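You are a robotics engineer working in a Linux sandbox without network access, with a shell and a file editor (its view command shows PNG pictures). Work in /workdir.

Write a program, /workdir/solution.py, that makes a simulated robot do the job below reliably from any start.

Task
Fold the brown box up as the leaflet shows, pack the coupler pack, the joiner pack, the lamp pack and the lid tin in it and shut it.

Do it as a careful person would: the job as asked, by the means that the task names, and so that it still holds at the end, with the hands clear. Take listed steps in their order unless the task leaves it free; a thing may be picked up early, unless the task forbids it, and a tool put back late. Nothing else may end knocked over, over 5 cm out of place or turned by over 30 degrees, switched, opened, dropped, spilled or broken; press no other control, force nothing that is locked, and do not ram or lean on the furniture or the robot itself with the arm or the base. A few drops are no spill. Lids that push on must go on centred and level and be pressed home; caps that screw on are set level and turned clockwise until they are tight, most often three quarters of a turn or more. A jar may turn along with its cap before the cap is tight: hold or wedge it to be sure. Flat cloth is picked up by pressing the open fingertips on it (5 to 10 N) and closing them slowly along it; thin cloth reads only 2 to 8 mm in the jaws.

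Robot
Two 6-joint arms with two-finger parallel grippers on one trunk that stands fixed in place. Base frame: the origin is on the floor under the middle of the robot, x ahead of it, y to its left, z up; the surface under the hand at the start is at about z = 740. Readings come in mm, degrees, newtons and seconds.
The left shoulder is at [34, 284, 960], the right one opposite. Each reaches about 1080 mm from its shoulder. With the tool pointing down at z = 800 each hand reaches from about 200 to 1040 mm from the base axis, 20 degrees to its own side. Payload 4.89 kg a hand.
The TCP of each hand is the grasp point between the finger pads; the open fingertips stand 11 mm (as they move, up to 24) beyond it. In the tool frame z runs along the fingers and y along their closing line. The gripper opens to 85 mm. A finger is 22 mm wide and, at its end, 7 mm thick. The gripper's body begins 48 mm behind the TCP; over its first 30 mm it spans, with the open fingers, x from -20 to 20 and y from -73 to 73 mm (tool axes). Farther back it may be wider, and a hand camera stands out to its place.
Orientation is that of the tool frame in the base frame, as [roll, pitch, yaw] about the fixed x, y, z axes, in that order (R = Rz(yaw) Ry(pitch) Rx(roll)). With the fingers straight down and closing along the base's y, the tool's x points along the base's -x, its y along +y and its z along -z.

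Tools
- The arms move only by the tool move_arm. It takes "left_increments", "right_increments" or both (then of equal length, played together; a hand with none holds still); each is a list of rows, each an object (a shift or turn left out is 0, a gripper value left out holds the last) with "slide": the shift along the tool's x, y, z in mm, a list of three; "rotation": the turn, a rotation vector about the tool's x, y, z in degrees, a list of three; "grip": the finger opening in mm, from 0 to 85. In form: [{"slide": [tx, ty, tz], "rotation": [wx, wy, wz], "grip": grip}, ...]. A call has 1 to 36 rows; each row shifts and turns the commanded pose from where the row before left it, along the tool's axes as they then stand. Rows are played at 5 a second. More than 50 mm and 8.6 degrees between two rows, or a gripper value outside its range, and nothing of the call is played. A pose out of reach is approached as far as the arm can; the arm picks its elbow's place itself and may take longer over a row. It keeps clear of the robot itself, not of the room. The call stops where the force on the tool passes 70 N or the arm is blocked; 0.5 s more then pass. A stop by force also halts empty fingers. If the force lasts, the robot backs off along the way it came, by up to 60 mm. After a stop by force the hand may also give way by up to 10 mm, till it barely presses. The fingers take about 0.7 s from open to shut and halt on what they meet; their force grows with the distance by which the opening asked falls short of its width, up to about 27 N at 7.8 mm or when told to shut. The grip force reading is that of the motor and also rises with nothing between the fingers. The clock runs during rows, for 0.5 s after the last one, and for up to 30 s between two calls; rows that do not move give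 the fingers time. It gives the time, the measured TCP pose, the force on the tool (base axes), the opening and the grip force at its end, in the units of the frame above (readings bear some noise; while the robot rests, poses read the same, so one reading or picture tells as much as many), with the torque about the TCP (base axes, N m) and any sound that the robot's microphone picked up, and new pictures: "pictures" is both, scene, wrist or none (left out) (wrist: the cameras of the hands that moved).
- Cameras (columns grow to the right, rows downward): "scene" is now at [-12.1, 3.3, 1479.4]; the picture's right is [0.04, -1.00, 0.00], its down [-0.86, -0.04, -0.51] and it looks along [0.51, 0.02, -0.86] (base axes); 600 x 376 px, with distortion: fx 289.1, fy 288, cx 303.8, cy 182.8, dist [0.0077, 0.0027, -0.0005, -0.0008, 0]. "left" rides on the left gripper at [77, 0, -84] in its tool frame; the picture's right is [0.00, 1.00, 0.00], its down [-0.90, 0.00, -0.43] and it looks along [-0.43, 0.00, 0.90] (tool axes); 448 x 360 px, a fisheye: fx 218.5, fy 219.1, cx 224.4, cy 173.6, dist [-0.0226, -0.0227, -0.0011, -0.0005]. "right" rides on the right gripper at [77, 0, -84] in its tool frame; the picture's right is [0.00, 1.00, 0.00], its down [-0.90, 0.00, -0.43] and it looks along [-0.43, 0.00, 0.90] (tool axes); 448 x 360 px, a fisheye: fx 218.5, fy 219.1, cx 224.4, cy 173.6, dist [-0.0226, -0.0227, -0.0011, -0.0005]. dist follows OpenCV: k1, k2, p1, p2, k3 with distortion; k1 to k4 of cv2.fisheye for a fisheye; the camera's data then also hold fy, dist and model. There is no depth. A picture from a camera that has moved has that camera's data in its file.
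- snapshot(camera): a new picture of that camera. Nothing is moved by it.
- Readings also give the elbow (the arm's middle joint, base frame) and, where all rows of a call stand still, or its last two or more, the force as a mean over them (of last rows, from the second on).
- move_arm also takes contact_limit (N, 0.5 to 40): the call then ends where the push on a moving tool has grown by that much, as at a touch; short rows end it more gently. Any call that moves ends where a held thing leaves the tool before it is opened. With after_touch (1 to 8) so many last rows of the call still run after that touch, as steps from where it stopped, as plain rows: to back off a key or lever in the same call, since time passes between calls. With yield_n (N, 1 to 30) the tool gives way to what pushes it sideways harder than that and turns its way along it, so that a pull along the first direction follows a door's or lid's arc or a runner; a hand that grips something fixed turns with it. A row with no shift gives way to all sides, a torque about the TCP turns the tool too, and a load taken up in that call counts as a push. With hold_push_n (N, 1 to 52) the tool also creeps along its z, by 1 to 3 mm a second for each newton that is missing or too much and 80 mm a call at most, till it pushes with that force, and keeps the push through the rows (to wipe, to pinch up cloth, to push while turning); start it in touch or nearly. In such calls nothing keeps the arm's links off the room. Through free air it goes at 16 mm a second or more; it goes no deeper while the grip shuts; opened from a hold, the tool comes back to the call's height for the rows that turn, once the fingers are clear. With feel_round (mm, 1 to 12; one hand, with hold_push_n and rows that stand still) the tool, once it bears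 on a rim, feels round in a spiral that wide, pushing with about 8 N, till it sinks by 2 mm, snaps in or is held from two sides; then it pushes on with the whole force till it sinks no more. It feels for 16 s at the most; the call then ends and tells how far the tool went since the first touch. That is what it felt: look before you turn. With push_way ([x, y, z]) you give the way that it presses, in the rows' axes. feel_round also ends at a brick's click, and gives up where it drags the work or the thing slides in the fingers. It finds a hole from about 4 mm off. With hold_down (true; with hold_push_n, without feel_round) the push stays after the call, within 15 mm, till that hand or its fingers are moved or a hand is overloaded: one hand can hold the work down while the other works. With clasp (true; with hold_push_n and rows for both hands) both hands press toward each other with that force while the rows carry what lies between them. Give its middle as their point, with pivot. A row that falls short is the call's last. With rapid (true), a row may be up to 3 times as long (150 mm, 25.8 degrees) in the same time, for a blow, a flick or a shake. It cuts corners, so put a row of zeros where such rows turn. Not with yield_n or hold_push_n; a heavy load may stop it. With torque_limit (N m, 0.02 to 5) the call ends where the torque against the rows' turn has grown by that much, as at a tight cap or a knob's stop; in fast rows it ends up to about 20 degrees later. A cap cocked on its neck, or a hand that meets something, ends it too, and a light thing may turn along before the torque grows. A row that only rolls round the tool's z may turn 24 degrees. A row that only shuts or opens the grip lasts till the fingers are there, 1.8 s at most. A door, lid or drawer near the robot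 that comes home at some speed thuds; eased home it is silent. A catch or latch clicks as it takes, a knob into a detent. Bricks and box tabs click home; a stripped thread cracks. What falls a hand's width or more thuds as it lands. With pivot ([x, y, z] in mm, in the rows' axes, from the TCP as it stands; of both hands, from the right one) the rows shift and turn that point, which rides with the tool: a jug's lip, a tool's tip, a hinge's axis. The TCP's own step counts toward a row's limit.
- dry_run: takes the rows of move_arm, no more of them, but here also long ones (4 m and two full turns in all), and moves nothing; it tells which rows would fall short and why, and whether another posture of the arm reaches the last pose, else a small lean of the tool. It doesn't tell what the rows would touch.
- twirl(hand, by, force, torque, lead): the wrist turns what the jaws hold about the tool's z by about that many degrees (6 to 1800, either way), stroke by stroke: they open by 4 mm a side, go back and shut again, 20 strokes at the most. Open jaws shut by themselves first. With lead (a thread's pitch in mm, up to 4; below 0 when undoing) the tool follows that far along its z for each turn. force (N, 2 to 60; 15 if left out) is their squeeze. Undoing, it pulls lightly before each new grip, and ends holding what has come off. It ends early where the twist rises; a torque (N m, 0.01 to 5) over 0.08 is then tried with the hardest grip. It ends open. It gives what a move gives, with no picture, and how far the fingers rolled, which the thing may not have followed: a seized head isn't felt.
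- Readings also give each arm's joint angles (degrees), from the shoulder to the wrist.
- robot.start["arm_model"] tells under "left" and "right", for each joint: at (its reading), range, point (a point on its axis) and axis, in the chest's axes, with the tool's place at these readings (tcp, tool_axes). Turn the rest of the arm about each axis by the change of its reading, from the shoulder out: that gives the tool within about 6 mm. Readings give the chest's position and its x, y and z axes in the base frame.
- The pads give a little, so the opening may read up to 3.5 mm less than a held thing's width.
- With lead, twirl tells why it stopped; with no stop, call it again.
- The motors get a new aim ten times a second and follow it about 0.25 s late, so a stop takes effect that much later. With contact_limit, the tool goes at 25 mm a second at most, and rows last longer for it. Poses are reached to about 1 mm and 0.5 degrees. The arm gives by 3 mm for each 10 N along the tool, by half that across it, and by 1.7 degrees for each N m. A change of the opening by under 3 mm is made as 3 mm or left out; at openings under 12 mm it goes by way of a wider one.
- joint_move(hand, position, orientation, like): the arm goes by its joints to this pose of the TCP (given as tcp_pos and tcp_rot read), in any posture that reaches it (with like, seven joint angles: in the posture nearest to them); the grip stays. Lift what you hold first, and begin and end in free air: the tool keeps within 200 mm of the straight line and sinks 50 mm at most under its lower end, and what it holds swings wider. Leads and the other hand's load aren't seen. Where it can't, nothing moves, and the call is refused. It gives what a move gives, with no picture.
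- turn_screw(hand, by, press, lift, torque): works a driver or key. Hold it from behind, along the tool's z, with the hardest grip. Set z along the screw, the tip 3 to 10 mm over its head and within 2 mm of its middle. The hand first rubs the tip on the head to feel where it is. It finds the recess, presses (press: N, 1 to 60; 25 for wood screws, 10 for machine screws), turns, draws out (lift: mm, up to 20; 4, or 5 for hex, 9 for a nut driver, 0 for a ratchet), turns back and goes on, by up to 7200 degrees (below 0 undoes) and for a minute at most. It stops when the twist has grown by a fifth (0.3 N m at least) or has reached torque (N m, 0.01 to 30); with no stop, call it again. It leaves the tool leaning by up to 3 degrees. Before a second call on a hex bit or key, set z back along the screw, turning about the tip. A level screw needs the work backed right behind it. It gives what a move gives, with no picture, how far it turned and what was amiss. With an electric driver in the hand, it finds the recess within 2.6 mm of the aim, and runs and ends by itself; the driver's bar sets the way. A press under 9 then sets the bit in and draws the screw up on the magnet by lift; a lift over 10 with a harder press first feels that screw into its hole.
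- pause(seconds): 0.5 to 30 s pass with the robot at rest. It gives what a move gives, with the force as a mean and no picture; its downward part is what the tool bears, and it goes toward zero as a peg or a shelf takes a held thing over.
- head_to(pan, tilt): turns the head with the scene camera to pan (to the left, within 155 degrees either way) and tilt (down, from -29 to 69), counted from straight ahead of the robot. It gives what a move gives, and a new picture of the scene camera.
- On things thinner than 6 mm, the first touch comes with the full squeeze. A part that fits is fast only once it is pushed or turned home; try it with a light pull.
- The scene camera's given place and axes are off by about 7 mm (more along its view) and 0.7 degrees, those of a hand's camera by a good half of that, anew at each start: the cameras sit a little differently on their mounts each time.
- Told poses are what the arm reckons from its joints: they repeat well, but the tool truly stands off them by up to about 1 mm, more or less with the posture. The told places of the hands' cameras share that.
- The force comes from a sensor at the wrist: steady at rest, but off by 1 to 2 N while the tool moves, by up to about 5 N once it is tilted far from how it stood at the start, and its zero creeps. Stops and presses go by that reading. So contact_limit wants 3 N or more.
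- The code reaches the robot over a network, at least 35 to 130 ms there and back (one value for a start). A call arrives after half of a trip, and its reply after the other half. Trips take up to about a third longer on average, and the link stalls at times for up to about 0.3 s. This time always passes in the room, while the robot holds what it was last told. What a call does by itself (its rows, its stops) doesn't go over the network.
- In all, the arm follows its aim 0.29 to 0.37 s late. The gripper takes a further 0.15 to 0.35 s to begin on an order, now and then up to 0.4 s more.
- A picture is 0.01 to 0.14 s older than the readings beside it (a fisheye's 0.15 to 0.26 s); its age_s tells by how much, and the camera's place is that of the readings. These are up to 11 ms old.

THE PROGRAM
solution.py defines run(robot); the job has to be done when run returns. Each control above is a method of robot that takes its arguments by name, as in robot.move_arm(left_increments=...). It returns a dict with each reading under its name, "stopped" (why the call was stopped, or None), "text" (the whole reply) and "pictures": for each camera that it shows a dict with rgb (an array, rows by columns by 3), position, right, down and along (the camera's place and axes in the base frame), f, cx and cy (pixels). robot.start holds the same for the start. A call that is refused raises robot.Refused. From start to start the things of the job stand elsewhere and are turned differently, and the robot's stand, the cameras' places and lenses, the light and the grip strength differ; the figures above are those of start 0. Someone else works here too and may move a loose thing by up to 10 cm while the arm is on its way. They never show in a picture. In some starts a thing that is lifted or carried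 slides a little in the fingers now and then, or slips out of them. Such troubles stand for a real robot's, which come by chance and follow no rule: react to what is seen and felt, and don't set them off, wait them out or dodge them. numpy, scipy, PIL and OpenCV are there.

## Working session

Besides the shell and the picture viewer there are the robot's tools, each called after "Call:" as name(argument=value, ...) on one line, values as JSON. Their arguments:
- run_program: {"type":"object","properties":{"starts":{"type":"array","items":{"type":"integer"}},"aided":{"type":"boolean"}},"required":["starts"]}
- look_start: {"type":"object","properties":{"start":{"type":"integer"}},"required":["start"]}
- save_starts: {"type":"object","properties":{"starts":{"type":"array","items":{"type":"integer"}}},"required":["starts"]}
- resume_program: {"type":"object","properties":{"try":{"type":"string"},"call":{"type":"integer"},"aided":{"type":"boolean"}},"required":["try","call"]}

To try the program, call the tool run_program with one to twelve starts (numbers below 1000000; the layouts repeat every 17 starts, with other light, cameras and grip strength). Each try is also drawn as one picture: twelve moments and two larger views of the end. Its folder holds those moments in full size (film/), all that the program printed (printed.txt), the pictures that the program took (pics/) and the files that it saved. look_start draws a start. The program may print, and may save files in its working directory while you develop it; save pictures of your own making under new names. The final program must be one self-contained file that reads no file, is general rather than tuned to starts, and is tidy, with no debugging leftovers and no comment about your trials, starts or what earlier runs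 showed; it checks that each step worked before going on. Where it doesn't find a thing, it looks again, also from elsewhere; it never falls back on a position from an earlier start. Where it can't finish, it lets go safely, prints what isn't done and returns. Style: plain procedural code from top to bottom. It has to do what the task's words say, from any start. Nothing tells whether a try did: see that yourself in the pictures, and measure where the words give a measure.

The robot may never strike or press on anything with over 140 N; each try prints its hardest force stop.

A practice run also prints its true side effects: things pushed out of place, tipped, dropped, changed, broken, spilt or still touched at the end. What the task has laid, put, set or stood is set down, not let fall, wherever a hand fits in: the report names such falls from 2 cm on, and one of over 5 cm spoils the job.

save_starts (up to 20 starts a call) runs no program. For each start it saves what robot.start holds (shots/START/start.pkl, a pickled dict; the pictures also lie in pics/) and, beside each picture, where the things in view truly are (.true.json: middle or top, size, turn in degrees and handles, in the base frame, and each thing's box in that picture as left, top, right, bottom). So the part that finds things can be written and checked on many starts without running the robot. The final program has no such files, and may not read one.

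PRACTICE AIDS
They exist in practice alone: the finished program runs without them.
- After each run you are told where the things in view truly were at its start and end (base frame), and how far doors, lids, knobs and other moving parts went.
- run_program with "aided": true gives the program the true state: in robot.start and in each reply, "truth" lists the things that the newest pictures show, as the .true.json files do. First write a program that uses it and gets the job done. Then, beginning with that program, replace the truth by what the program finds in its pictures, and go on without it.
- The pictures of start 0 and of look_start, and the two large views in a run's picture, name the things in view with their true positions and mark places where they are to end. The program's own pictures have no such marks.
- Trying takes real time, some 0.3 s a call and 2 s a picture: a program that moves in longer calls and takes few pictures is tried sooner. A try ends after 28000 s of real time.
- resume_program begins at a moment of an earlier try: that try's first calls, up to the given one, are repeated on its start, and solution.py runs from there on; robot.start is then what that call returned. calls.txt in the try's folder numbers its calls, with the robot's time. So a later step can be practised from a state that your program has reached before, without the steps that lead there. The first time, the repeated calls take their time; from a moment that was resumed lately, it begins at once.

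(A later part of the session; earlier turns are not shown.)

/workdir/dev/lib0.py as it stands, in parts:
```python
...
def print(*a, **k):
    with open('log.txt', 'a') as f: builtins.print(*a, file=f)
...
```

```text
truly, at the start (base frame, mm): brown box middle [412.0, -111.0, 741.0], turned -88.0 degrees; coupler pack middle [412.0, 126.0, 749.0], turned -45.0 degrees; brown box inside top [414.0, -111.0, 743.0], turned -88.0 degrees; joiner pack middle [583.0, 65.0, 749.0], turned 168.0 degrees; lamp pack middle [507.0, -332.0, 749.0], turned 45.0 degrees; lid tin middle [381.0, -322.0, 749.0], turned 150.0 degrees; box leaflet middle [802.0, -27.0, 873.0], turned -85.0 degrees; brown box left lid wing middle [569.0, -1.0, 741.0], turned to 0.0 degrees (shut 90.0, open 0.0); folded red t-shirt middle [390.0, -537.0, 771.0], turned 1.0 degrees; folded red t-shirt middle [397.0, -527.0, 750.0], turned -1.0 degrees; brown box lid flap middle [642.0, -102.0, 741.0], turned to 0.0 degrees (shut 90.0, open 0.0); brown box left back ear middle [489.0, 6.0, 741.0], turned to 0.0 degrees (shut 90.0, open 0.0); brown box lid middle [570.0, -105.0, 741.0], turned to -0.0 degrees (shut 90.0, open 0.0); brown box right back ear middle [498.0, -222.0, 741.0], turned to 0.0 degrees (shut 90.0, open 0.0); brown box back wall middle [494.0, -108.0, 741.0], turned to -0.0 degrees (shut 90.0, open 0.0); brown box right side middle [417.0, -225.0, 741.0], turned to 0.0 degrees (shut 90.0, open 0.0)
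truly, at the end (base frame, mm): folded red t-shirt middle [390.0, -537.0, 771.0], turned 1.0 degrees; folded red t-shirt middle [397.0, -527.0, 750.0], turned -1.0 degrees; brown box right side middle [415.0, -207.0, 764.0], turned to 89.7 degrees (shut 90.0, open 0.0); brown box left side middle [411.0, -24.0, 764.0], turned to 89.7 degrees (shut 90.0, open 0.0); brown box wall top middle [357.0, -117.0, 787.0], turned to 77.3 degrees (shut 90.0, open 0.0); brown box lid middle [420.0, -115.0, 785.0], turned to 93.8 degrees (shut 90.0, open 0.0); brown box lid flap middle [365.0, -117.0, 766.0], turned to 85.8 degrees (shut 90.0, open 0.0); brown box inner wall middle [361.0, -117.0, 766.0], turned to 101.6 degrees (shut 90.0, open 0.0); brown box front wall middle [354.0, -117.0, 764.0], turned to 89.5 degrees (shut 90.0, open 0.0); brown box back wall middle [473.0, -114.0, 764.0], turned to 87.3 degrees (shut 90.0, open 0.0)
truly, parts that move: brown box left lid wing turns from 90 (shut) to 0 (open) degrees: 0 at the start, 0 to 163.3 on the way, 93.4 at the end; brown box lid flap turns from 90 (shut) to 0 (open) degrees: 0 at the start, 0 to 135.3 on the way, 85.8 at the end; brown box left back ear turns from 90 (shut) to 0 (open) degrees: 0 at the start, -2.5 to 154.3 on the way, 89.4 at the end; brown box lid turns from 90 (shut) to 0 (open) degrees: -0 at the start, -0.1 to 95 on the way, 93.8 at the end; brown box right back ear turns from 90 (shut) to 0 (open) degrees: 0 at the start, -3.7 to 153.9 on the way, 89.4 at the end; brown box back wall turns from 90 (shut) to 0 (open) degrees: -0 at the start, -0.2 to 90.6 on the way, 87.3 at the end; brown box right side turns from 90 (shut) to 0 (open) degrees: 0 at the start, 0 to 136.2 on the way, 89.7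 at the end; brown box right front ear turns from 90 (shut) to 0 (open) degrees: -0 at the start, -3.7 to 152.1 on the way, 89.6 at the end
The box is folded, packed and shut.

start 110: the program ran to its end; ended at 860 s after 520 calls; force stops 0; side effects: none; picture: runs/066_start110/film.png
truly, at the start (base frame, mm): brown box middle [454.0, -80.0, 741.0], turned -103.0 degrees; coupler pack middle [350.0, 120.0, 749.0], turned -113.0 degrees; brown box inside top [455.0, -81.0, 743.0], turned -103.0 degrees; joiner pack middle [466.0, 138.0, 749.0], turned -170.0 degrees; lamp pack middle [443.0, -296.0, 749.0], turned -169.0 degrees; lid tin middle [358.0, -246.0, 749.0], turned 76.0 degrees; brown box right lid wing middle [587.0, -217.0, 741.0], turned to 0.0 degrees (shut 90.0, open 0.0); brown box right back ear middle [507.0, -209.0, 741.0], turned to 0.0 degrees (shut 90.0, open 0.0); brown box lid flap middle [678.0, -132.0, 741.0], turned to 0.0 degrees (shut 90.0, open 0.0); brown box lid middle [608.0, -116.0, 741.0], turned to -0.0 degrees (shut 90.0, open 0.0); brown box right side middle [428.0, -191.0, 741.0], turned to 0.0 degrees (shut 90.0, open 0.0); brown box back wall middle [533.0, -99.0, 741.0], turned to -0.0 degrees (shut 90.0, open 0.0); brown box left side middle [480.0, 31.0, 741.0], turned to 0.0 degrees (shut 90.0, open 0.0); brown box left back ear middle [559.0, 12.0, 741.0], turned to 0.0 degrees (shut 90.0, open 0.0); folded red t-shirt middle [390.0, -537.0, 771.0], turned 1.0 degrees; brown box left front ear middle [397.0, 50.0, 741.0], turned to -0.0 degrees (shut 90.0, open 0.0)
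truly, at the end (base frame, mm): folded red t-shirt middle [390.0, -537.0, 771.0], turned 1.0 degrees; brown box right side middle [437.0, -170.0, 764.0], turned to 89.7 degrees (shut 90.0, open 0.0); brown box left side middle [480.0, 8.0, 764.0], turned to 89.7 degrees (shut 90.0, open 0.0); folded red t-shirt middle [397.0, -527.0, 750.0], turned -1.0 degrees; brown box wall top middle [404.0, -68.0, 787.0], turned to 76.9 degrees (shut 90.0, open 0.0); brown box lid middle [466.0, -83.0, 785.0], turned to 93.8 degrees (shut 90.0, open 0.0); brown box inner wall middle [408.0, -69.0, 766.0], turned to 102.0 degrees (shut 90.0, open 0.0); brown box lid flap middle [412.0, -70.0, 766.0], turned to 85.8 degrees (shut 90.0, open 0.0); brown box front wall middle [401.0, -67.0, 764.0], turned to 89.5 degrees (shut 90.0, open 0.0); brown box back wall middle [517.0, -95.0, 764.0], turned to 87.3 degrees (shut 90.0, open 0.0)
truly, parts that move: brown box right lid wing turns from 90 (shut) to 0 (open) degrees: 0 at the start, 0 to 166.9 on the way, 95.4 at the end; brown box right back ear turns from 90 (shut) to 0 (open) degrees: 0 at the start, -4.9 to 154.5 on the way, 89.4 at the end; brown box lid flap turns from 90 (shut) to 0 (open) degrees: 0 at the start, -0.1 to 133.6 on the way, 85.8 at the end; brown box lid turns from 90 (shut) to 0 (open) degrees: -0 at the start, -0.1 to 94.6 on the way, 93.8 at the end; brown box right side turns from 90 (shut) to 0 (open) degrees: 0 at the start, 0 to 136.8 on the way, 89.7 at the end; brown box back wall turns from 90 (shut) to 0 (open) degrees: -0 at the start, -0.2 to 90.6 on the way, 87.3 at the end; brown box left side turns from 90 (shut) to 0 (open) degrees: 0 at the start, 0 to 136 on the way, 89.7 at the end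; brown box left back ear turns from 90 (shut) to 0 (open) degrees: 0 at the start, -3.3 to 154.5 on the way, 89.4 at the end
The box is folded, packed and shut.

start 111: the program ran to its end; ended at 857 s after 513 calls; force stops 0; side effects: none; picture: runs/066_start111/film.png
truly, at the start (base frame, mm): brown box middle [493.0, 78.0, 741.0], turned -58.0 degrees; coupler pack middle [516.0, 302.0, 749.0], turned 99.0 degrees; brown box inside top [495.0, 79.0, 743.0], turned -58.0 degrees; joiner pack middle [447.0, 383.0, 749.0], turned -31.0 degrees; lamp pack middle [595.0, -121.0, 749.0], turned 53.0 degrees; lid tin middle [376.0, -123.0, 749.0], turned 47.0 degrees; brown box right front ear middle [482.0, -64.0, 741.0], turned to -0.0 degrees (shut 90.0, open 0.0); brown box right side middle [554.0, -19.0, 741.0], turned to 0.0 degrees (shut 90.0, open 0.0); brown box right back ear middle [622.0, 24.0, 741.0], turned to 0.0 degrees (shut 90.0, open 0.0); brown box front wall middle [424.0, 34.0, 741.0], turned to -0.0 degrees (shut 90.0, open 0.0); brown box left lid wing middle [575.0, 251.0, 741.0], turned to 0.0 degrees (shut 90.0, open 0.0); brown box wall top middle [402.0, 21.0, 741.0], turned to -0.0 degrees (shut 90.0, open 0.0); brown box inner wall middle [380.0, 7.0, 741.0], turned to -0.0 degrees (shut 90.0, open 0.0); brown box lid flap middle [688.0, 200.0, 741.0], turned to 0.0 degrees (shut 90.0, open 0.0); brown box right lid wing middle [684.0, 75.0, 741.0], turned to 0.0 degrees (shut 90.0, open 0.0); brown box back wall middle [563.0, 121.0, 741.0], turned to -0.0 degrees (shut 90.0, open 0.0)
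truly, at the end (base frame, mm): folded red t-shirt middle [440.0, -337.0, 771.0], turned 1.0 degrees; folded red t-shirt middle [447.0, -328.0, 750.0], turned -1.0 degrees; brown box left lid wing middle [456.0, 150.0, 769.0], turned to 93.9 degrees (shut 90.0, open 0.0); brown box left side middle [449.0, 153.0, 764.0], turned to 89.7 degrees (shut 90.0, open 0.0); brown box right side middle [550.0, 0.0, 764.0], turned to 89.7 degrees (shut 90.0, open 0.0); brown box wall top middle [453.0, 45.0, 787.0], turned to 78.5 degrees (shut 90.0, open 0.0); brown box front wall middle [450.0, 43.0, 764.0], turned to 89.5 degrees (shut 90.0, open 0.0); brown box inner wall middle [456.0, 47.0, 766.0], turned to 100.4 degrees (shut 90.0, open 0.0); brown box lid flap middle [460.0, 50.0, 766.0], turned to 85.7 degrees (shut 90.0, open 0.0); brown box back wall middle [550.0, 109.0, 764.0], turned to 87.3 degrees (shut 90.0, open 0.0); brown box lid middle [505.0, 80.0, 785.0], turned to 93.9 degrees (shut 90.0, open 0.0)
truly, parts that move: brown box right front ear turns from 90 (shut) to 0 (open) degrees: -0 at the start, -4.4 to 154.6 on the way, 89.6 at the end; brown box right side turns from 90 (shut) to 0 (open) degrees: 0 at the start, 0 to 136.6 on the way, 89.7 at the end; brown box right back ear turns from 90 (shut) to 0 (open) degrees: 0 at the start, -4.4 to 155.5 on the way, 89.4 at the end; brown box front wall turns from 90 (shut) to 0 (open) degrees: -0 at the start, -0.1 to 90.6 on the way, 89.5 at the end; brown box left lid wing turns from 90 (shut) to 0 (open) degrees: 0 at the start, 0 to 164.3 on the way, 93.9 at the end; brown box wall top turns from 90 (shut) to 0 (open) degrees: -0 at the start, -0 to 80.4 on the way, 78.5 at the end; brown box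 inner wall turns from 90 (shut) to 0 (open) degrees: -0 at the start, -0 to 144.8 on the way, 100.4 at the end; brown box lid flap turns from 90 (shut) to 0 (open) degrees: 0 at the start, 0 to 132.3 on the way, 85.7 at the end
The box is folded, packed and shut.
```

```bash
cd /workdir && cp solution.py old/final_066.py && ls runs/066_start100 runs/066_start100/film && ls runs/066_start100/pics | grep png | tail -14 && tail -5 runs/066_start100/calls.txt && grep -c . runs/066_start*/printed.txt
```

```text
runs/066_start100:
calls.txt
film
film.png
pics
printed.txt
solution.py

runs/066_start100/film:
00_0s.png
01_38s.png
02_67s.png
03_112s.png
04_152s.png
05_216s.png
06_271s.png
07_375s.png
08_463s.png
09_638s.png
10_746s.png
11_874s.png
487_right.png
491_right.png
503_left.png
504_right.png
511_right.png
515_left.png
516_right.png
519_left.png
522_left.png
523_right.png
554_left.png
555_right.png
557_left.png
558_right.png
504 872.1 s snapshot
505 872.2 s snapshot
506 874.1 s pause
507 874.1 s snapshot
508 874.2 s snapshot
runs/066_start100/printed.txt:1
runs/066_start101/printed.txt:1
runs/066_start102/printed.txt:1
runs/066_start103/printed.txt:1
runs/066_start104/printed.txt:1
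runs/066_start105/printed.txt:1
runs/066_start106/printed.txt:1
runs/066_start107/printed.txt:1
runs/066_start108/printed.txt:1
runs/066_start109/printed.txt:1
runs/066_start110/printed.txt:1
runs/066_start111/printed.txt:1
```

View /workdir/runs/066_start103/film.png

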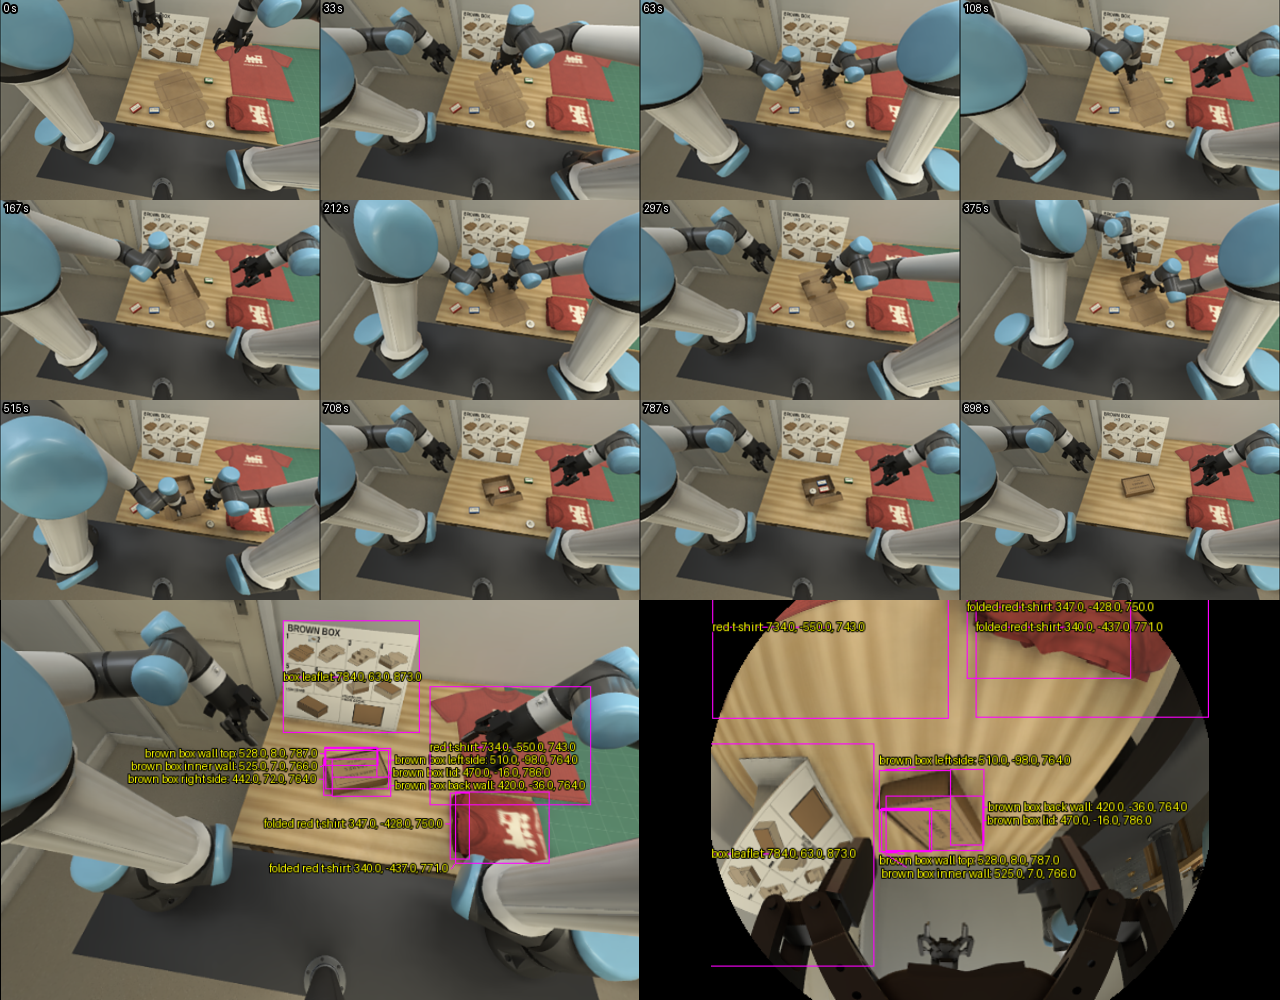

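```bash
cd /workdir && cat > dev/check.py <<'EOF'
"""check.py RUN: montage of the packed box (last lone hand picture) and the shut box (last picture) of each start."""
import sys, glob, os, re
from PIL import Image, ImageDraw
runs = sorted(glob.glob(f'/workdir/runs/{sys.argv[1]}_*'))
W, H = 260, 210
im = Image.new('RGB', (W * 6, H * ((len(runs) + 2) // 3)))
for i, r in enumerate(runs):
    pics = sorted(glob.glob(r + '/pics/*.png'), key=lambda f: int(os.path.basename(f).split('_')[0]))
    num = [int(os.path.basename(f).split('_')[0]) for f in pics]
    lone = [f for f, n in zip(pics, num) if n - 1 not in num and n + 1 not in num and 'scene' not in f][-1]
    for k, f in enumerate((lone, pics[-1])):
        p = Image.open(f).convert('RGB').crop((94, 60, 354, 270) if k == 0 else (94, 90, 354, 300))
        ImageDraw.Draw(p).text((3, 3), r.split('_')[-1] + (' packed' if k == 0 else ' end'), fill='yellow')
        im.paste(p, ((i % 3 * 2 + k) * W, i // 3 * H))
im.save(f'/workdir/v/check_{sys.argv[1]}.png')
EOF
python3 dev/check.py 066
```

```text
(no output)
```

View /workdir/v/check_066.png

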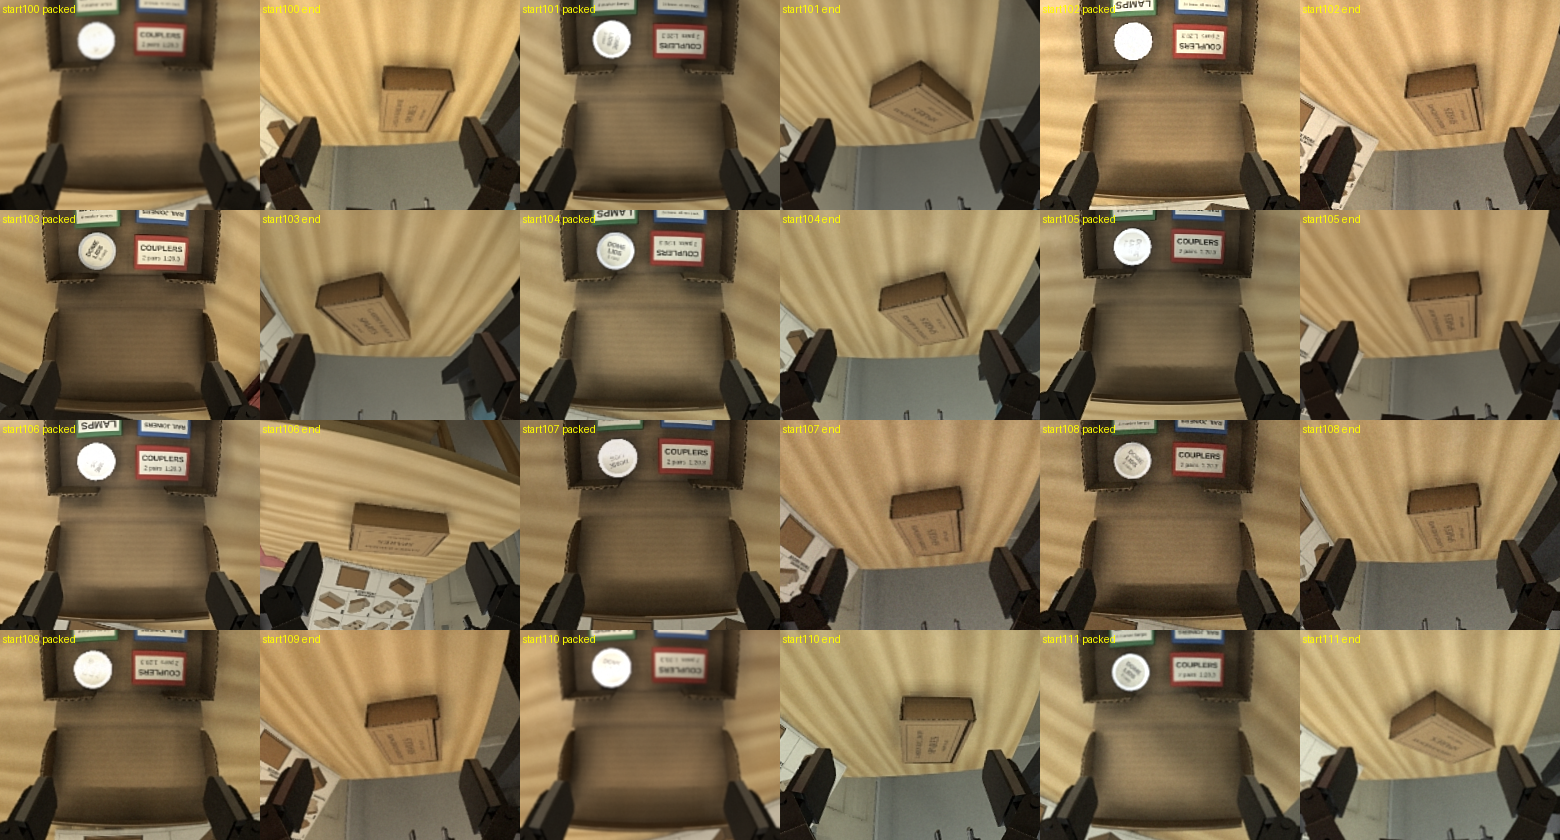

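```bash
cd /workdir && ls v | grep -i leaf; ls -t v | wc -l; python3 - <<'EOF'
from PIL import Image
im=Image.open('/workdir/runs/066_start103/film/11_898s.png'); print(im.size)
im.crop((270,10,440,145)).resize((1190,945),Image.LANCZOS).save('/workdir/v/leaf_end.png')
EOF
```

```text
6
(640, 400)
```

Call:
run_program(starts=[112,113,114,115,116,5101,77777,345678,900001,123456,654321,20240])

```text
start 112: the program ran to its end; ended at 932 s after 541 calls; force stops 0; side effects: none; picture: runs/067_start112/film.png
truly, at the start (base frame, mm): brown box middle [409.0, 80.0, 741.0], turned -76.0 degrees; coupler pack middle [311.0, 306.0, 749.0], turned -118.0 degrees; brown box inside top [411.0, 80.0, 743.0], turned -76.0 degrees; joiner pack middle [524.0, 302.0, 749.0], turned 81.0 degrees; lamp pack middle [505.0, -134.0, 749.0], turned 114.0 degrees; lid tin middle [371.0, -184.0, 749.0], turned 79.0 degrees; brown box left lid wing middle [542.0, 218.0, 741.0], turned to 0.0 degrees (shut 90.0, open 0.0); brown box right back ear middle [515.0, -12.0, 741.0], turned to 0.0 degrees (shut 90.0, open 0.0); brown box right lid wing middle [590.0, 17.0, 741.0], turned to 0.0 degrees (shut 90.0, open 0.0); brown box right side middle [436.0, -31.0, 741.0], turned to 0.0 degrees (shut 90.0, open 0.0); brown box left back ear middle [462.0, 210.0, 741.0], turned to 0.0 degrees (shut 90.0, open 0.0); brown box right front ear middle [354.0, -51.0, 741.0], turned to -0.0 degrees (shut 90.0, open 0.0); brown box lid flap middle [633.0, 134.0, 741.0], turned to 0.0 degrees (shut 90.0, open 0.0); folded red t-shirt middle [390.0, -387.0, 771.0], turned 1.0 degrees; folded red t-shirt middle [397.0, -378.0, 750.0], turned -1.0 degrees; brown box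 lid middle [563.0, 117.0, 741.0], turned to -0.0 degrees (shut 90.0, open 0.0)
truly, at the end (base frame, mm): brown box inside top [415.0, 81.0, 743.0], turned -77.0 degrees; folded red t-shirt middle [390.0, -387.0, 771.0], turned 1.0 degrees; brown box left side middle [392.0, 170.0, 764.0], turned to 89.7 degrees (shut 90.0, open 0.0); brown box right side middle [434.0, -8.0, 764.0], turned to 89.7 degrees (shut 90.0, open 0.0); folded red t-shirt middle [397.0, -378.0, 750.0], turned -1.0 degrees; brown box wall top middle [359.0, 68.0, 787.0], turned to 82.8 degrees (shut 90.0, open 0.0); brown box lid middle [420.0, 82.0, 785.0], turned to 94.3 degrees (shut 90.0, open 0.0); brown box inner wall middle [362.0, 69.0, 765.0], turned to 96.3 degrees (shut 90.0, open 0.0); brown box front wall middle [355.0, 67.0, 764.0], turned to 89.4 degrees (shut 90.0, open 0.0); brown box lid flap middle [367.0, 70.0, 765.0], turned to 85.4 degrees (shut 90.0, open 0.0); brown box back wall middle [472.0, 95.0, 764.0], turned to 87.3 degrees (shut 90.0, open 0.0)
truly, parts that move: brown box left lid wing turns from 90 (shut) to 0 (open) degrees: 0 at the start, 0 to 164.7 on the way, 94.2 at the end; brown box right back ear turns from 90 (shut) to 0 (open) degrees: 0 at the start, -1.3 to 152.3 on the way, 89.4 at the end; brown box right lid wing turns from 90 (shut) to 0 (open) degrees: 0 at the start, 0 to 166.2 on the way, 95 at the end; brown box right side turns from 90 (shut) to 0 (open) degrees: 0 at the start, 0 to 134.9 on the way, 89.7 at the end; brown box left back ear turns from 90 (shut) to 0 (open) degrees: 0 at the start, -2.8 to 154.4 on the way, 89.4 at the end; brown box right front ear turns from 90 (shut) to 0 (open) degrees: -0 at the start, -1.4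 to 151.9 on the way, 89.6 at the end; brown box lid flap turns from 90 (shut) to 0 (open) degrees: 0 at the start, 0 to 133.9 on the way, 85.4 at the end; brown box lid turns from 90 (shut) to 0 (open) degrees: -0 at the start, -0.1 to 94.5 on the way, 94.3 at the end
The box is folded, packed and shut.

start 113: the program ran to its end; ended at 920 s after 510 calls; force stops 0; side effects: none; picture: runs/067_start113/film.png
truly, at the start (base frame, mm): brown box middle [487.0, 105.0, 741.0], turned -85.0 degrees; coupler pack middle [344.0, 282.0, 749.0], turned -179.0 degrees; brown box inside top [489.0, 105.0, 743.0], turned -85.0 degrees; joiner pack middle [515.0, 348.0, 749.0], turned -18.0 degrees; lamp pack middle [560.0, -124.0, 749.0], turned 54.0 degrees; lid tin middle [336.0, -112.0, 749.0], turned -114.0 degrees; brown box right lid wing middle [657.0, 17.0, 741.0], turned to 0.0 degrees (shut 90.0, open 0.0); brown box right back ear middle [579.0, -1.0, 741.0], turned to 0.0 degrees (shut 90.0, open 0.0); brown box right side middle [498.0, -9.0, 741.0], turned to 0.0 degrees (shut 90.0, open 0.0); brown box left lid wing middle [638.0, 223.0, 741.0], turned to 0.0 degrees (shut 90.0, open 0.0); box leaflet middle [880.0, 75.0, 873.0], turned -81.0 degrees; brown box left back ear middle [558.0, 226.0, 741.0], turned to 0.0 degrees (shut 90.0, open 0.0); brown box lid middle [645.0, 120.0, 741.0], turned to -0.0 degrees (shut 90.0, open 0.0); brown box lid flap middle [717.0, 126.0, 741.0], turned to 0.0 degrees (shut 90.0, open 0.0); brown box back wall middle [569.0, 112.0, 741.0], turned to -0.0 degrees (shut 90.0, open 0.0); brown box left side middle [477.0, 219.0, 741.0], turned to 0.0 degrees (shut 90.0, open 0.0)
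truly, at the end (base frame, mm): folded red t-shirt middle [390.0, -337.0, 771.0], turned 1.0 degrees; brown box left side middle [484.0, 198.0, 764.0], turned to 89.6 degrees (shut 90.0, open 0.0); brown box right side middle [500.0, 15.0, 764.0], turned to 89.6 degrees (shut 90.0, open 0.0); folded red t-shirt middle [397.0, -328.0, 750.0], turned -1.0 degrees; brown box wall top middle [436.0, 102.0, 787.0], turned to 76.0 degrees (shut 90.0, open 0.0); brown box lid middle [499.0, 107.0, 786.0], turned to 93.2 degrees (shut 90.0, open 0.0); brown box lid flap middle [444.0, 102.0, 767.0], turned to 86.4 degrees (shut 90.0, open 0.0); brown box inner wall middle [440.0, 102.0, 766.0], turned to 102.8 degrees (shut 90.0, open 0.0); brown box front wall middle [433.0, 101.0, 764.0], turned to 89.6 degrees (shut 90.0, open 0.0); brown box back wall middle [552.0, 112.0, 764.0], turned to 87.2 degrees (shut 90.0, open 0.0)
truly, parts that move: brown box right lid wing turns from 90 (shut) to 0 (open) degrees: 0 at the start, 0 to 166.2 on the way, 95.3 at the end; brown box right back ear turns from 90 (shut) to 0 (open) degrees: 0 at the start, -2.7 to 155 on the way, 89.4 at the end; brown box right side turns from 90 (shut) to 0 (open) degrees: 0 at the start, 0 to 135.7 on the way, 89.6 at the end; brown box left lid wing turns from 90 (shut) to 0 (open) degrees: 0 at the start, 0 to 165.9 on the way, 95 at the end; brown box left back ear turns from 90 (shut) to 0 (open) degrees: 0 at the start, -4 to 154 on the way, 89.4 at the end; brown box lid turns from 90 (shut) to 0 (open) degrees: -0 at the start, -0.1 to 94.3 on the way, 93.2 at the end; brown box lid flap turns from 90 (shut) to 0 (open) degrees: 0 at the start, -0.1 to 134.6 on the way, 86.4 at the end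; brown box back wall turns from 90 (shut) to 0 (open) degrees: -0 at the start, -0.2 to 90.6 on the way, 87.2 at the end
The box is folded, packed and shut.

start 114: the program ran to its end; ended at 1026 s after 552 calls; force stops 0; side effects: none; picture: runs/067_start114/film.png
truly, at the start (base frame, mm): brown box middle [623.0, -49.0, 741.0], turned -34.0 degrees; coupler pack middle [570.0, 201.0, 749.0], turned -52.0 degrees; brown box inside top [624.0, -48.0, 743.0], turned -34.0 degrees; joiner pack middle [463.0, 87.0, 749.0], turned -5.0 degrees; lamp pack middle [896.0, -49.0, 749.0], turned -171.0 degrees; lid tin middle [816.0, -159.0, 749.0], turned -73.0 degrees; brown box left lid wing middle [625.0, 142.0, 741.0], turned to 0.0 degrees (shut 90.0, open 0.0); brown box right front ear middle [671.0, -182.0, 741.0], turned to -0.0 degrees (shut 90.0, open 0.0); brown box lid flap middle [750.0, 143.0, 741.0], turned to 0.0 degrees (shut 90.0, open 0.0); brown box left back ear middle [573.0, 82.0, 741.0], turned to 0.0 degrees (shut 90.0, open 0.0); brown box lid middle [710.0, 83.0, 741.0], turned to -0.0 degrees (shut 90.0, open 0.0); brown box inner wall middle [549.0, -160.0, 741.0], turned to -0.0 degrees (shut 90.0, open 0.0); brown box wall top middle [563.0, -139.0, 741.0], turned to -0.0 degrees (shut 90.0, open 0.0); brown box back wall middle [668.0, 19.0, 741.0], turned to -0.0 degrees (shut 90.0, open 0.0); folded red t-shirt middle [903.0, -352.0, 771.0], turned 46.0 degrees; brown box front wall middle [577.0, -117.0, 741.0], turned to -0.0 degrees (shut 90.0, open 0.0)
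truly, at the end (base frame, mm): brown box wall top middle [604.0, -103.0, 787.0], turned to 78.9 degrees (shut 90.0, open 0.0); brown box left lid wing middle [565.0, -5.0, 770.0], turned to 94.1 degrees (shut 90.0, open 0.0); brown box left side middle [558.0, -5.0, 764.0], turned to 89.6 degrees (shut 90.0, open 0.0); brown box front wall middle [602.0, -105.0, 764.0], turned to 89.5 degrees (shut 90.0, open 0.0); brown box inner wall middle [606.0, -99.0, 766.0], turned to 100.1 degrees (shut 90.0, open 0.0); brown box lid flap middle [608.0, -96.0, 768.0], turned to 86.5 degrees (shut 90.0, open 0.0); brown box back wall middle [668.0, -5.0, 764.0], turned to 87.2 degrees (shut 90.0, open 0.0); brown box lid middle [639.0, -50.0, 786.0], turned to 93.1 degrees (shut 90.0, open 0.0); brown box right side middle [711.0, -106.0, 764.0], turned to 89.6 degrees (shut 90.0, open 0.0); folded red t-shirt middle [903.0, -352.0, 771.0], turned 46.0 degrees; box leaflet middle [926.0, 304.0, 873.0], turned -51.0 degrees; folded red t-shirt middle [901.0, -340.0, 750.0], turned 44.0 degrees
truly, parts that move: brown box left lid wing turns from 90 (shut) to 0 (open) degrees: 0 at the start, 0 to 164.2 on the way, 94.1 at the end; brown box right front ear turns from 90 (shut) to 0 (open) degrees: -0 at the start, -3.3 to 152.9 on the way, 89.6 at the end; brown box lid flap turns from 90 (shut) to 0 (open) degrees: 0 at the start, 0 to 134.5 on the way, 86.5 at the end; brown box left back ear turns from 90 (shut) to 0 (open) degrees: 0 at the start, -0.8 to 153.9 on the way, 89.4 at the end; brown box lid turns from 90 (shut) to 0 (open) degrees: -0 at the start, -0.1 to 93.1 on the way, 93.1 at the end; brown box inner wall turns from 90 (shut) to 0 (open) degrees: -0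 at the start, -0 to 146.4 on the way, 100.1 at the end; brown box wall top turns from 90 (shut) to 0 (open) degrees: -0 at the start, -0 to 81.5 on the way, 78.9 at the end; brown box back wall turns from 90 (shut) to 0 (open) degrees: -0 at the start, -0.3 to 90.6 on the way, 87.2 at the end
The box is folded, packed and shut.

start 115: the program ran to its end; ended at 889 s after 505 calls; force stops 0; side effects: none; picture: runs/067_start115/film.png
truly, at the start (base frame, mm): brown box middle [467.0, -121.0, 741.0], turned -145.0 degrees; coupler pack middle [580.0, 164.0, 749.0], turned -157.0 degrees; brown box inside top [468.0, -123.0, 743.0], turned -145.0 degrees; joiner pack middle [247.0, 160.0, 749.0], turned 75.0 degrees; lamp pack middle [299.0, -277.0, 749.0], turned 92.0 degrees; lid tin middle [266.0, -179.0, 749.0], turned 178.0 degrees; brown box right lid wing middle [474.0, -313.0, 741.0], turned to 0.0 degrees (shut 90.0, open 0.0); brown box right back ear middle [420.0, -253.0, 741.0], turned to 0.0 degrees (shut 90.0, open 0.0); brown box lid flap middle [599.0, -311.0, 741.0], turned to 0.0 degrees (shut 90.0, open 0.0); brown box lid middle [558.0, -251.0, 741.0], turned to -0.0 degrees (shut 90.0, open 0.0); folded red t-shirt middle [340.0, -487.0, 771.0], turned 1.0 degrees; brown box back wall middle [514.0, -189.0, 741.0], turned to -0.0 degrees (shut 90.0, open 0.0); folded red t-shirt middle [347.0, -477.0, 750.0], turned -1.0 degrees; brown box right side middle [373.0, -187.0, 741.0], turned to 0.0 degrees (shut 90.0, open 0.0); brown box left lid wing middle [644.0, -195.0, 741.0], turned to 0.0 degrees (shut 90.0, open 0.0); brown box left front ear middle [513.0, 13.0, 741.0], turned to -0.0 degrees (shut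 90.0, open 0.0)
truly, at the end (base frame, mm): folded red t-shirt middle [340.0, -487.0, 771.0], turned 1.0 degrees; folded red t-shirt middle [347.0, -477.0, 750.0], turned -1.0 degrees; brown box wall top middle [445.0, -75.0, 787.0], turned to 79.0 degrees (shut 90.0, open 0.0); brown box front wall middle [443.0, -72.0, 764.0], turned to 89.5 degrees (shut 90.0, open 0.0); brown box right lid wing middle [409.0, -174.0, 769.0], turned to 93.8 degrees (shut 90.0, open 0.0); brown box inner wall middle [447.0, -78.0, 766.0], turned to 99.9 degrees (shut 90.0, open 0.0); brown box lid flap middle [450.0, -82.0, 766.0], turned to 85.5 degrees (shut 90.0, open 0.0); brown box right side middle [401.0, -173.0, 764.0], turned to 89.7 degrees (shut 90.0, open 0.0); brown box back wall middle [511.0, -171.0, 764.0], turned to 87.3 degrees (shut 90.0, open 0.0); brown box left side middle [553.0, -69.0, 764.0], turned to 89.7 degrees (shut 90.0, open 0.0); brown box lid middle [481.0, -127.0, 785.0], turned to 94.1 degrees (shut 90.0, open 0.0); red t-shirt middle [734.0, -600.0, 743.0], its own corners (two of the hem, then the upper outer ends) [[474.0, -417.0, 742.0], [475.0, -782.0, 745.0], [861.0, -874.0, 745.0], [861.0, -325.0, 743.0]], the middle of its top edge [958.0, -600.0, 742.0], 100% lying open; box leaflet middle [824.0, 11.0, 873.0], turned -82.0 degrees
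truly, parts that move: brown box right lid wing turns from 90 (shut) to 0 (open) degrees: 0 at the start, 0 to 164 on the way, 93.8 at the end; brown box right back ear turns from 90 (shut) to 0 (open) degrees: 0 at the start, -1.4 to 155.9 on the way, 89.4 at the end; brown box lid flap turns from 90 (shut) to 0 (open) degrees: 0 at the start, 0 to 134.4 on the way, 85.5 at the end; brown box lid turns from 90 (shut) to 0 (open) degrees: -0 at the start, -0.1 to 94.4 on the way, 94.1 at the end; brown box back wall turns from 90 (shut) to 0 (open) degrees: -0 at the start, -0.2 to 90.6 on the way, 87.3 at the end; brown box right side turns from 90 (shut) to 0 (open) degrees: 0 at the start, 0 to 135 on the way, 89.7 at the end; brown box left lid wing turns from 90 (shut) to 0 (open) degrees: 0 at the start, 0 to 164.6 on the way, 94.1 at the end; brown box left front ear turns from 90 (shut) to 0 (open) degrees: -0 at the start, -2.3 to 153.2 on the way, 89.6 at the end
The box is folded, packed and shut.

start 116: the program ran to its end; ended at 932 s after 539 calls; force stops 0; side effects: none; picture: runs/067_start116/film.png
truly, at the start (base frame, mm): brown box middle [404.0, 4.0, 741.0], turned -86.0 degrees; coupler pack middle [299.0, 172.0, 749.0], turned 169.0 degrees; brown box inside top [406.0, 4.0, 743.0], turned -86.0 degrees; joiner pack middle [427.0, 241.0, 749.0], turned -81.0 degrees; lamp pack middle [524.0, -182.0, 749.0], turned 54.0 degrees; lid tin middle [389.0, -203.0, 749.0], turned -171.0 degrees; brown box right lid wing middle [571.0, -89.0, 741.0], turned to 0.0 degrees (shut 90.0, open 0.0); red t-shirt middle [734.0, -550.0, 743.0], its own corners (two of the hem, then the upper outer ends) [[474.0, -367.0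, 742.0], [475.0, -732.0, 745.0], [861.0, -824.0, 745.0], [861.0, -275.0, 743.0]], the middle of its top edge [958.0, -550.0, 742.0], 100% lying open; brown box right back ear middle [492.0, -105.0, 741.0], turned to 0.0 degrees (shut 90.0, open 0.0); door lever middle [1022.0, 512.0, 1021.0], turned to -0.0 degrees (shut 0.0, open 40.0); box leaflet middle [781.0, 12.0, 873.0], turned -86.0 degrees; folded red t-shirt middle [340.0, -437.0, 771.0], turned 1.0 degrees; brown box left lid wing middle [558.0, 117.0, 741.0], turned to 0.0 degrees (shut 90.0, open 0.0); brown box right side middle [411.0, -110.0, 741.0], turned to 0.0 degrees (shut 90.0, open 0.0); folded red t-shirt middle [347.0, -427.0, 750.0], turned -1.0 degrees; brown box lid flap middle [634.0, 19.0, 741.0], turned to 0.0 degrees (shut 90.0, open 0.0)
truly, at the end (base frame, mm): folded red t-shirt middle [340.0, -437.0, 771.0], turned 1.0 degrees; folded red t-shirt middle [347.0, -427.0, 750.0], turned -1.0 degrees; brown box left side middle [404.0, 93.0, 764.0], turned to 89.7 degrees (shut 90.0, open 0.0); brown box right side middle [415.0, -89.0, 764.0], turned to 89.7 degrees (shut 90.0, open 0.0); brown box wall top middle [354.0, -1.0, 787.0], turned to 75.8 degrees (shut 90.0, open 0.0); brown box lid middle [416.0, 2.0, 786.0], turned to 93.7 degrees (shut 90.0, open 0.0); brown box lid flap middle [362.0, -1.0, 766.0], turned to 85.9 degrees (shut 90.0, open 0.0); brown box inner wall middle [357.0, -1.0, 766.0], turned to 103.0 degrees (shut 90.0, open 0.0); brown box front wall middle [350.0, -1.0, 764.0], turned to 89.6 degrees (shut 90.0, open 0.0); brown box back wall middle [470.0, 5.0, 764.0], turned to 87.3 degrees (shut 90.0, open 0.0)
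truly, parts that move: brown box right lid wing turns from 90 (shut) to 0 (open) degrees: 0 at the start, 0 to 164.6 on the way, 94.1 at the end; brown box right back ear turns from 90 (shut) to 0 (open) degrees: 0 at the start, -2.9 to 154.8 on the way, 89.4 at the end; door lever turns from 0 (shut) to 40 (open) degrees: -0 at the start, -0 to -0 on the way, -0 at the end; brown box left lid wing turns from 90 (shut) to 0 (open) degrees: 0 at the start, 0 to 164.7 on the way, 94.4 at the end; brown box right side turns from 90 (shut) to 0 (open) degrees: 0 at the start, 0 to 135.8 on the way, 89.7 at the end; brown box lid flap turns from 90 (shut) to 0 (open) degrees: 0 at the start, -0.1 to 133.9 on the way, 85.9 at the end; brown box right front ear turns from 90 (shut) to 0 (open) degrees: -0 at the start, -2.9 to 153.8 on the way, 89.6 at the end; brown box front wall turns from 90 (shut) to 0 (open) degrees: -0 at the start, -0.1 to 90.6 on the way, 89.6 at the end
The box is folded, packed and shut.

start 5101: the program ran to its end; ended at 884 s after 516 calls; force stops 0; side effects: none; picture: runs/067_start5101/film.png
truly, at the start (base frame, mm): brown box middle [463.0, -20.0, 741.0], turned 118.0 degrees; coupler pack middle [286.0, 218.0, 749.0], turned 138.0 degrees; brown box inside top [462.0, -20.0, 743.0], turned 118.0 degrees; joiner pack middle [288.0, 105.0, 749.0], turned -80.0 degrees; lamp pack middle [556.0, -216.0, 749.0], turned -88.0 degrees; lid tin middle [251.0, -219.0, 749.0], turned -34.0 degrees; box leaflet middle [784.0, 63.0, 873.0], turned -92.0 degrees; brown box left side middle [518.0, -120.0, 741.0], turned to 0.0 degrees (shut 90.0, open 0.0); brown box left front ear middle [592.0, -80.0, 741.0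], turned to -0.0 degrees (shut 90.0, open 0.0); brown box left back ear middle [446.0, -158.0, 741.0], turned to 0.0 degrees (shut 90.0, open 0.0); brown box left lid wing middle [371.0, -187.0, 741.0], turned to 0.0 degrees (shut 90.0, open 0.0); red t-shirt middle [734.0, -550.0, 743.0], its own corners (two of the hem, then the upper outer ends) [[474.0, -368.0, 742.0], [474.0, -732.0, 745.0], [861.0, -824.0, 745.0], [861.0, -276.0, 743.0]], the middle of its top edge [958.0, -550.0, 742.0], 100% lying open; brown box right front ear middle [483.0, 121.0, 741.0], turned to -0.0 degrees (shut 90.0, open 0.0); brown box inner wall middle [580.0, 44.0, 741.0], turned to 0.0 degrees (shut 90.0, open 0.0); door lever middle [1022.0, 511.0, 1021.0], turned to -0.0 degrees (shut 0.0, open 40.0); folded red t-shirt middle [340.0, -437.0, 771.0], turned 1.0 degrees
truly, at the end (base frame, mm): folded red t-shirt middle [340.0, -437.0, 771.0], turned 1.0 degrees; folded red t-shirt middle [347.0, -428.0, 750.0], turned -1.0 degrees; brown box right side middle [438.0, 64.0, 764.0], turned to 89.6 degrees (shut 90.0, open 0.0); brown box right lid wing middle [436.0, 57.0, 770.0], turned to 94.0 degrees (shut 90.0, open 0.0); brown box left side middle [525.0, -97.0, 764.0], turned to 89.6 degrees (shut 90.0, open 0.0); brown box wall top middle [531.0, 10.0, 787.0], turned to 76.4 degrees (shut 90.0, open 0.0); brown box back wall middle [429.0, -45.0, 764.0], turned to 87.2 degrees (shut 90.0, open 0.0); brown box front wall middle [533.0, 12.0, 764.0], turned to 89.5 degrees (shut 90.0, open 0.0); brown box inner wall middle [527.0, 8.0, 766.0], turned to 102.4 degrees (shut 90.0, open 0.0); brown box lid flap middle [523.0, 6.0, 767.0], turned to 86.4 degrees (shut 90.0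, open 0.0); brown box lid middle [475.0, -20.0, 786.0], turned to 93.2 degrees (shut 90.0, open 0.0); box leaflet middle [784.0, 63.0, 873.0], turned -92.0 degrees; red t-shirt middle [734.0, -550.0, 743.0], its own corners (two of the hem, then the upper outer ends) [[474.0, -368.0, 742.0], [474.0, -732.0, 745.0], [861.0, -824.0, 745.0], [861.0, -276.0, 743.0]], the middle of its top edge [958.0, -550.0, 742.0], 100% lying open
truly, parts that move: brown box left side turns from 90 (shut) to 0 (open) degrees: 0 at the start, 0 to 136 on the way, 89.6 at the end; brown box left front ear turns from 90 (shut) to 0 (open) degrees: -0 at the start, -3.3 to 153.5 on the way, 89.6 at the end; brown box left back ear turns from 90 (shut) to 0 (open) degrees: 0 at the start, -3.3 to 154.6 on the way, 89.4 at the end; brown box left lid wing turns from 90 (shut) to 0 (open) degrees: 0 at the start, 0 to 167.4 on the way, 95.5 at the end; brown box right front ear turns from 90 (shut) to 0 (open) degrees: -0 at the start, -1.1 to 151.3 on the way, 89.6 at the end; brown box inner wall turns from 90 (shut) to 0 (open) degrees: 0 at the start, 0 to 143.4 on the way, 102.4 at the end; door lever turns from 0 (shut) to 40 (open) degrees: -0 at the start, -0 to -0 on the way, -0 at the end; brown box lid turns from 90 (shut) to 0 (open) degrees: -0 at the start, -0.1 to 93.2 on the way, 93.2 at the end
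The box is folded, packed and shut.

start 77777: the program ran to its end; ended at 905 s after 532 calls; force stops 0; side effects: none; picture: runs/067_start77777/film.png
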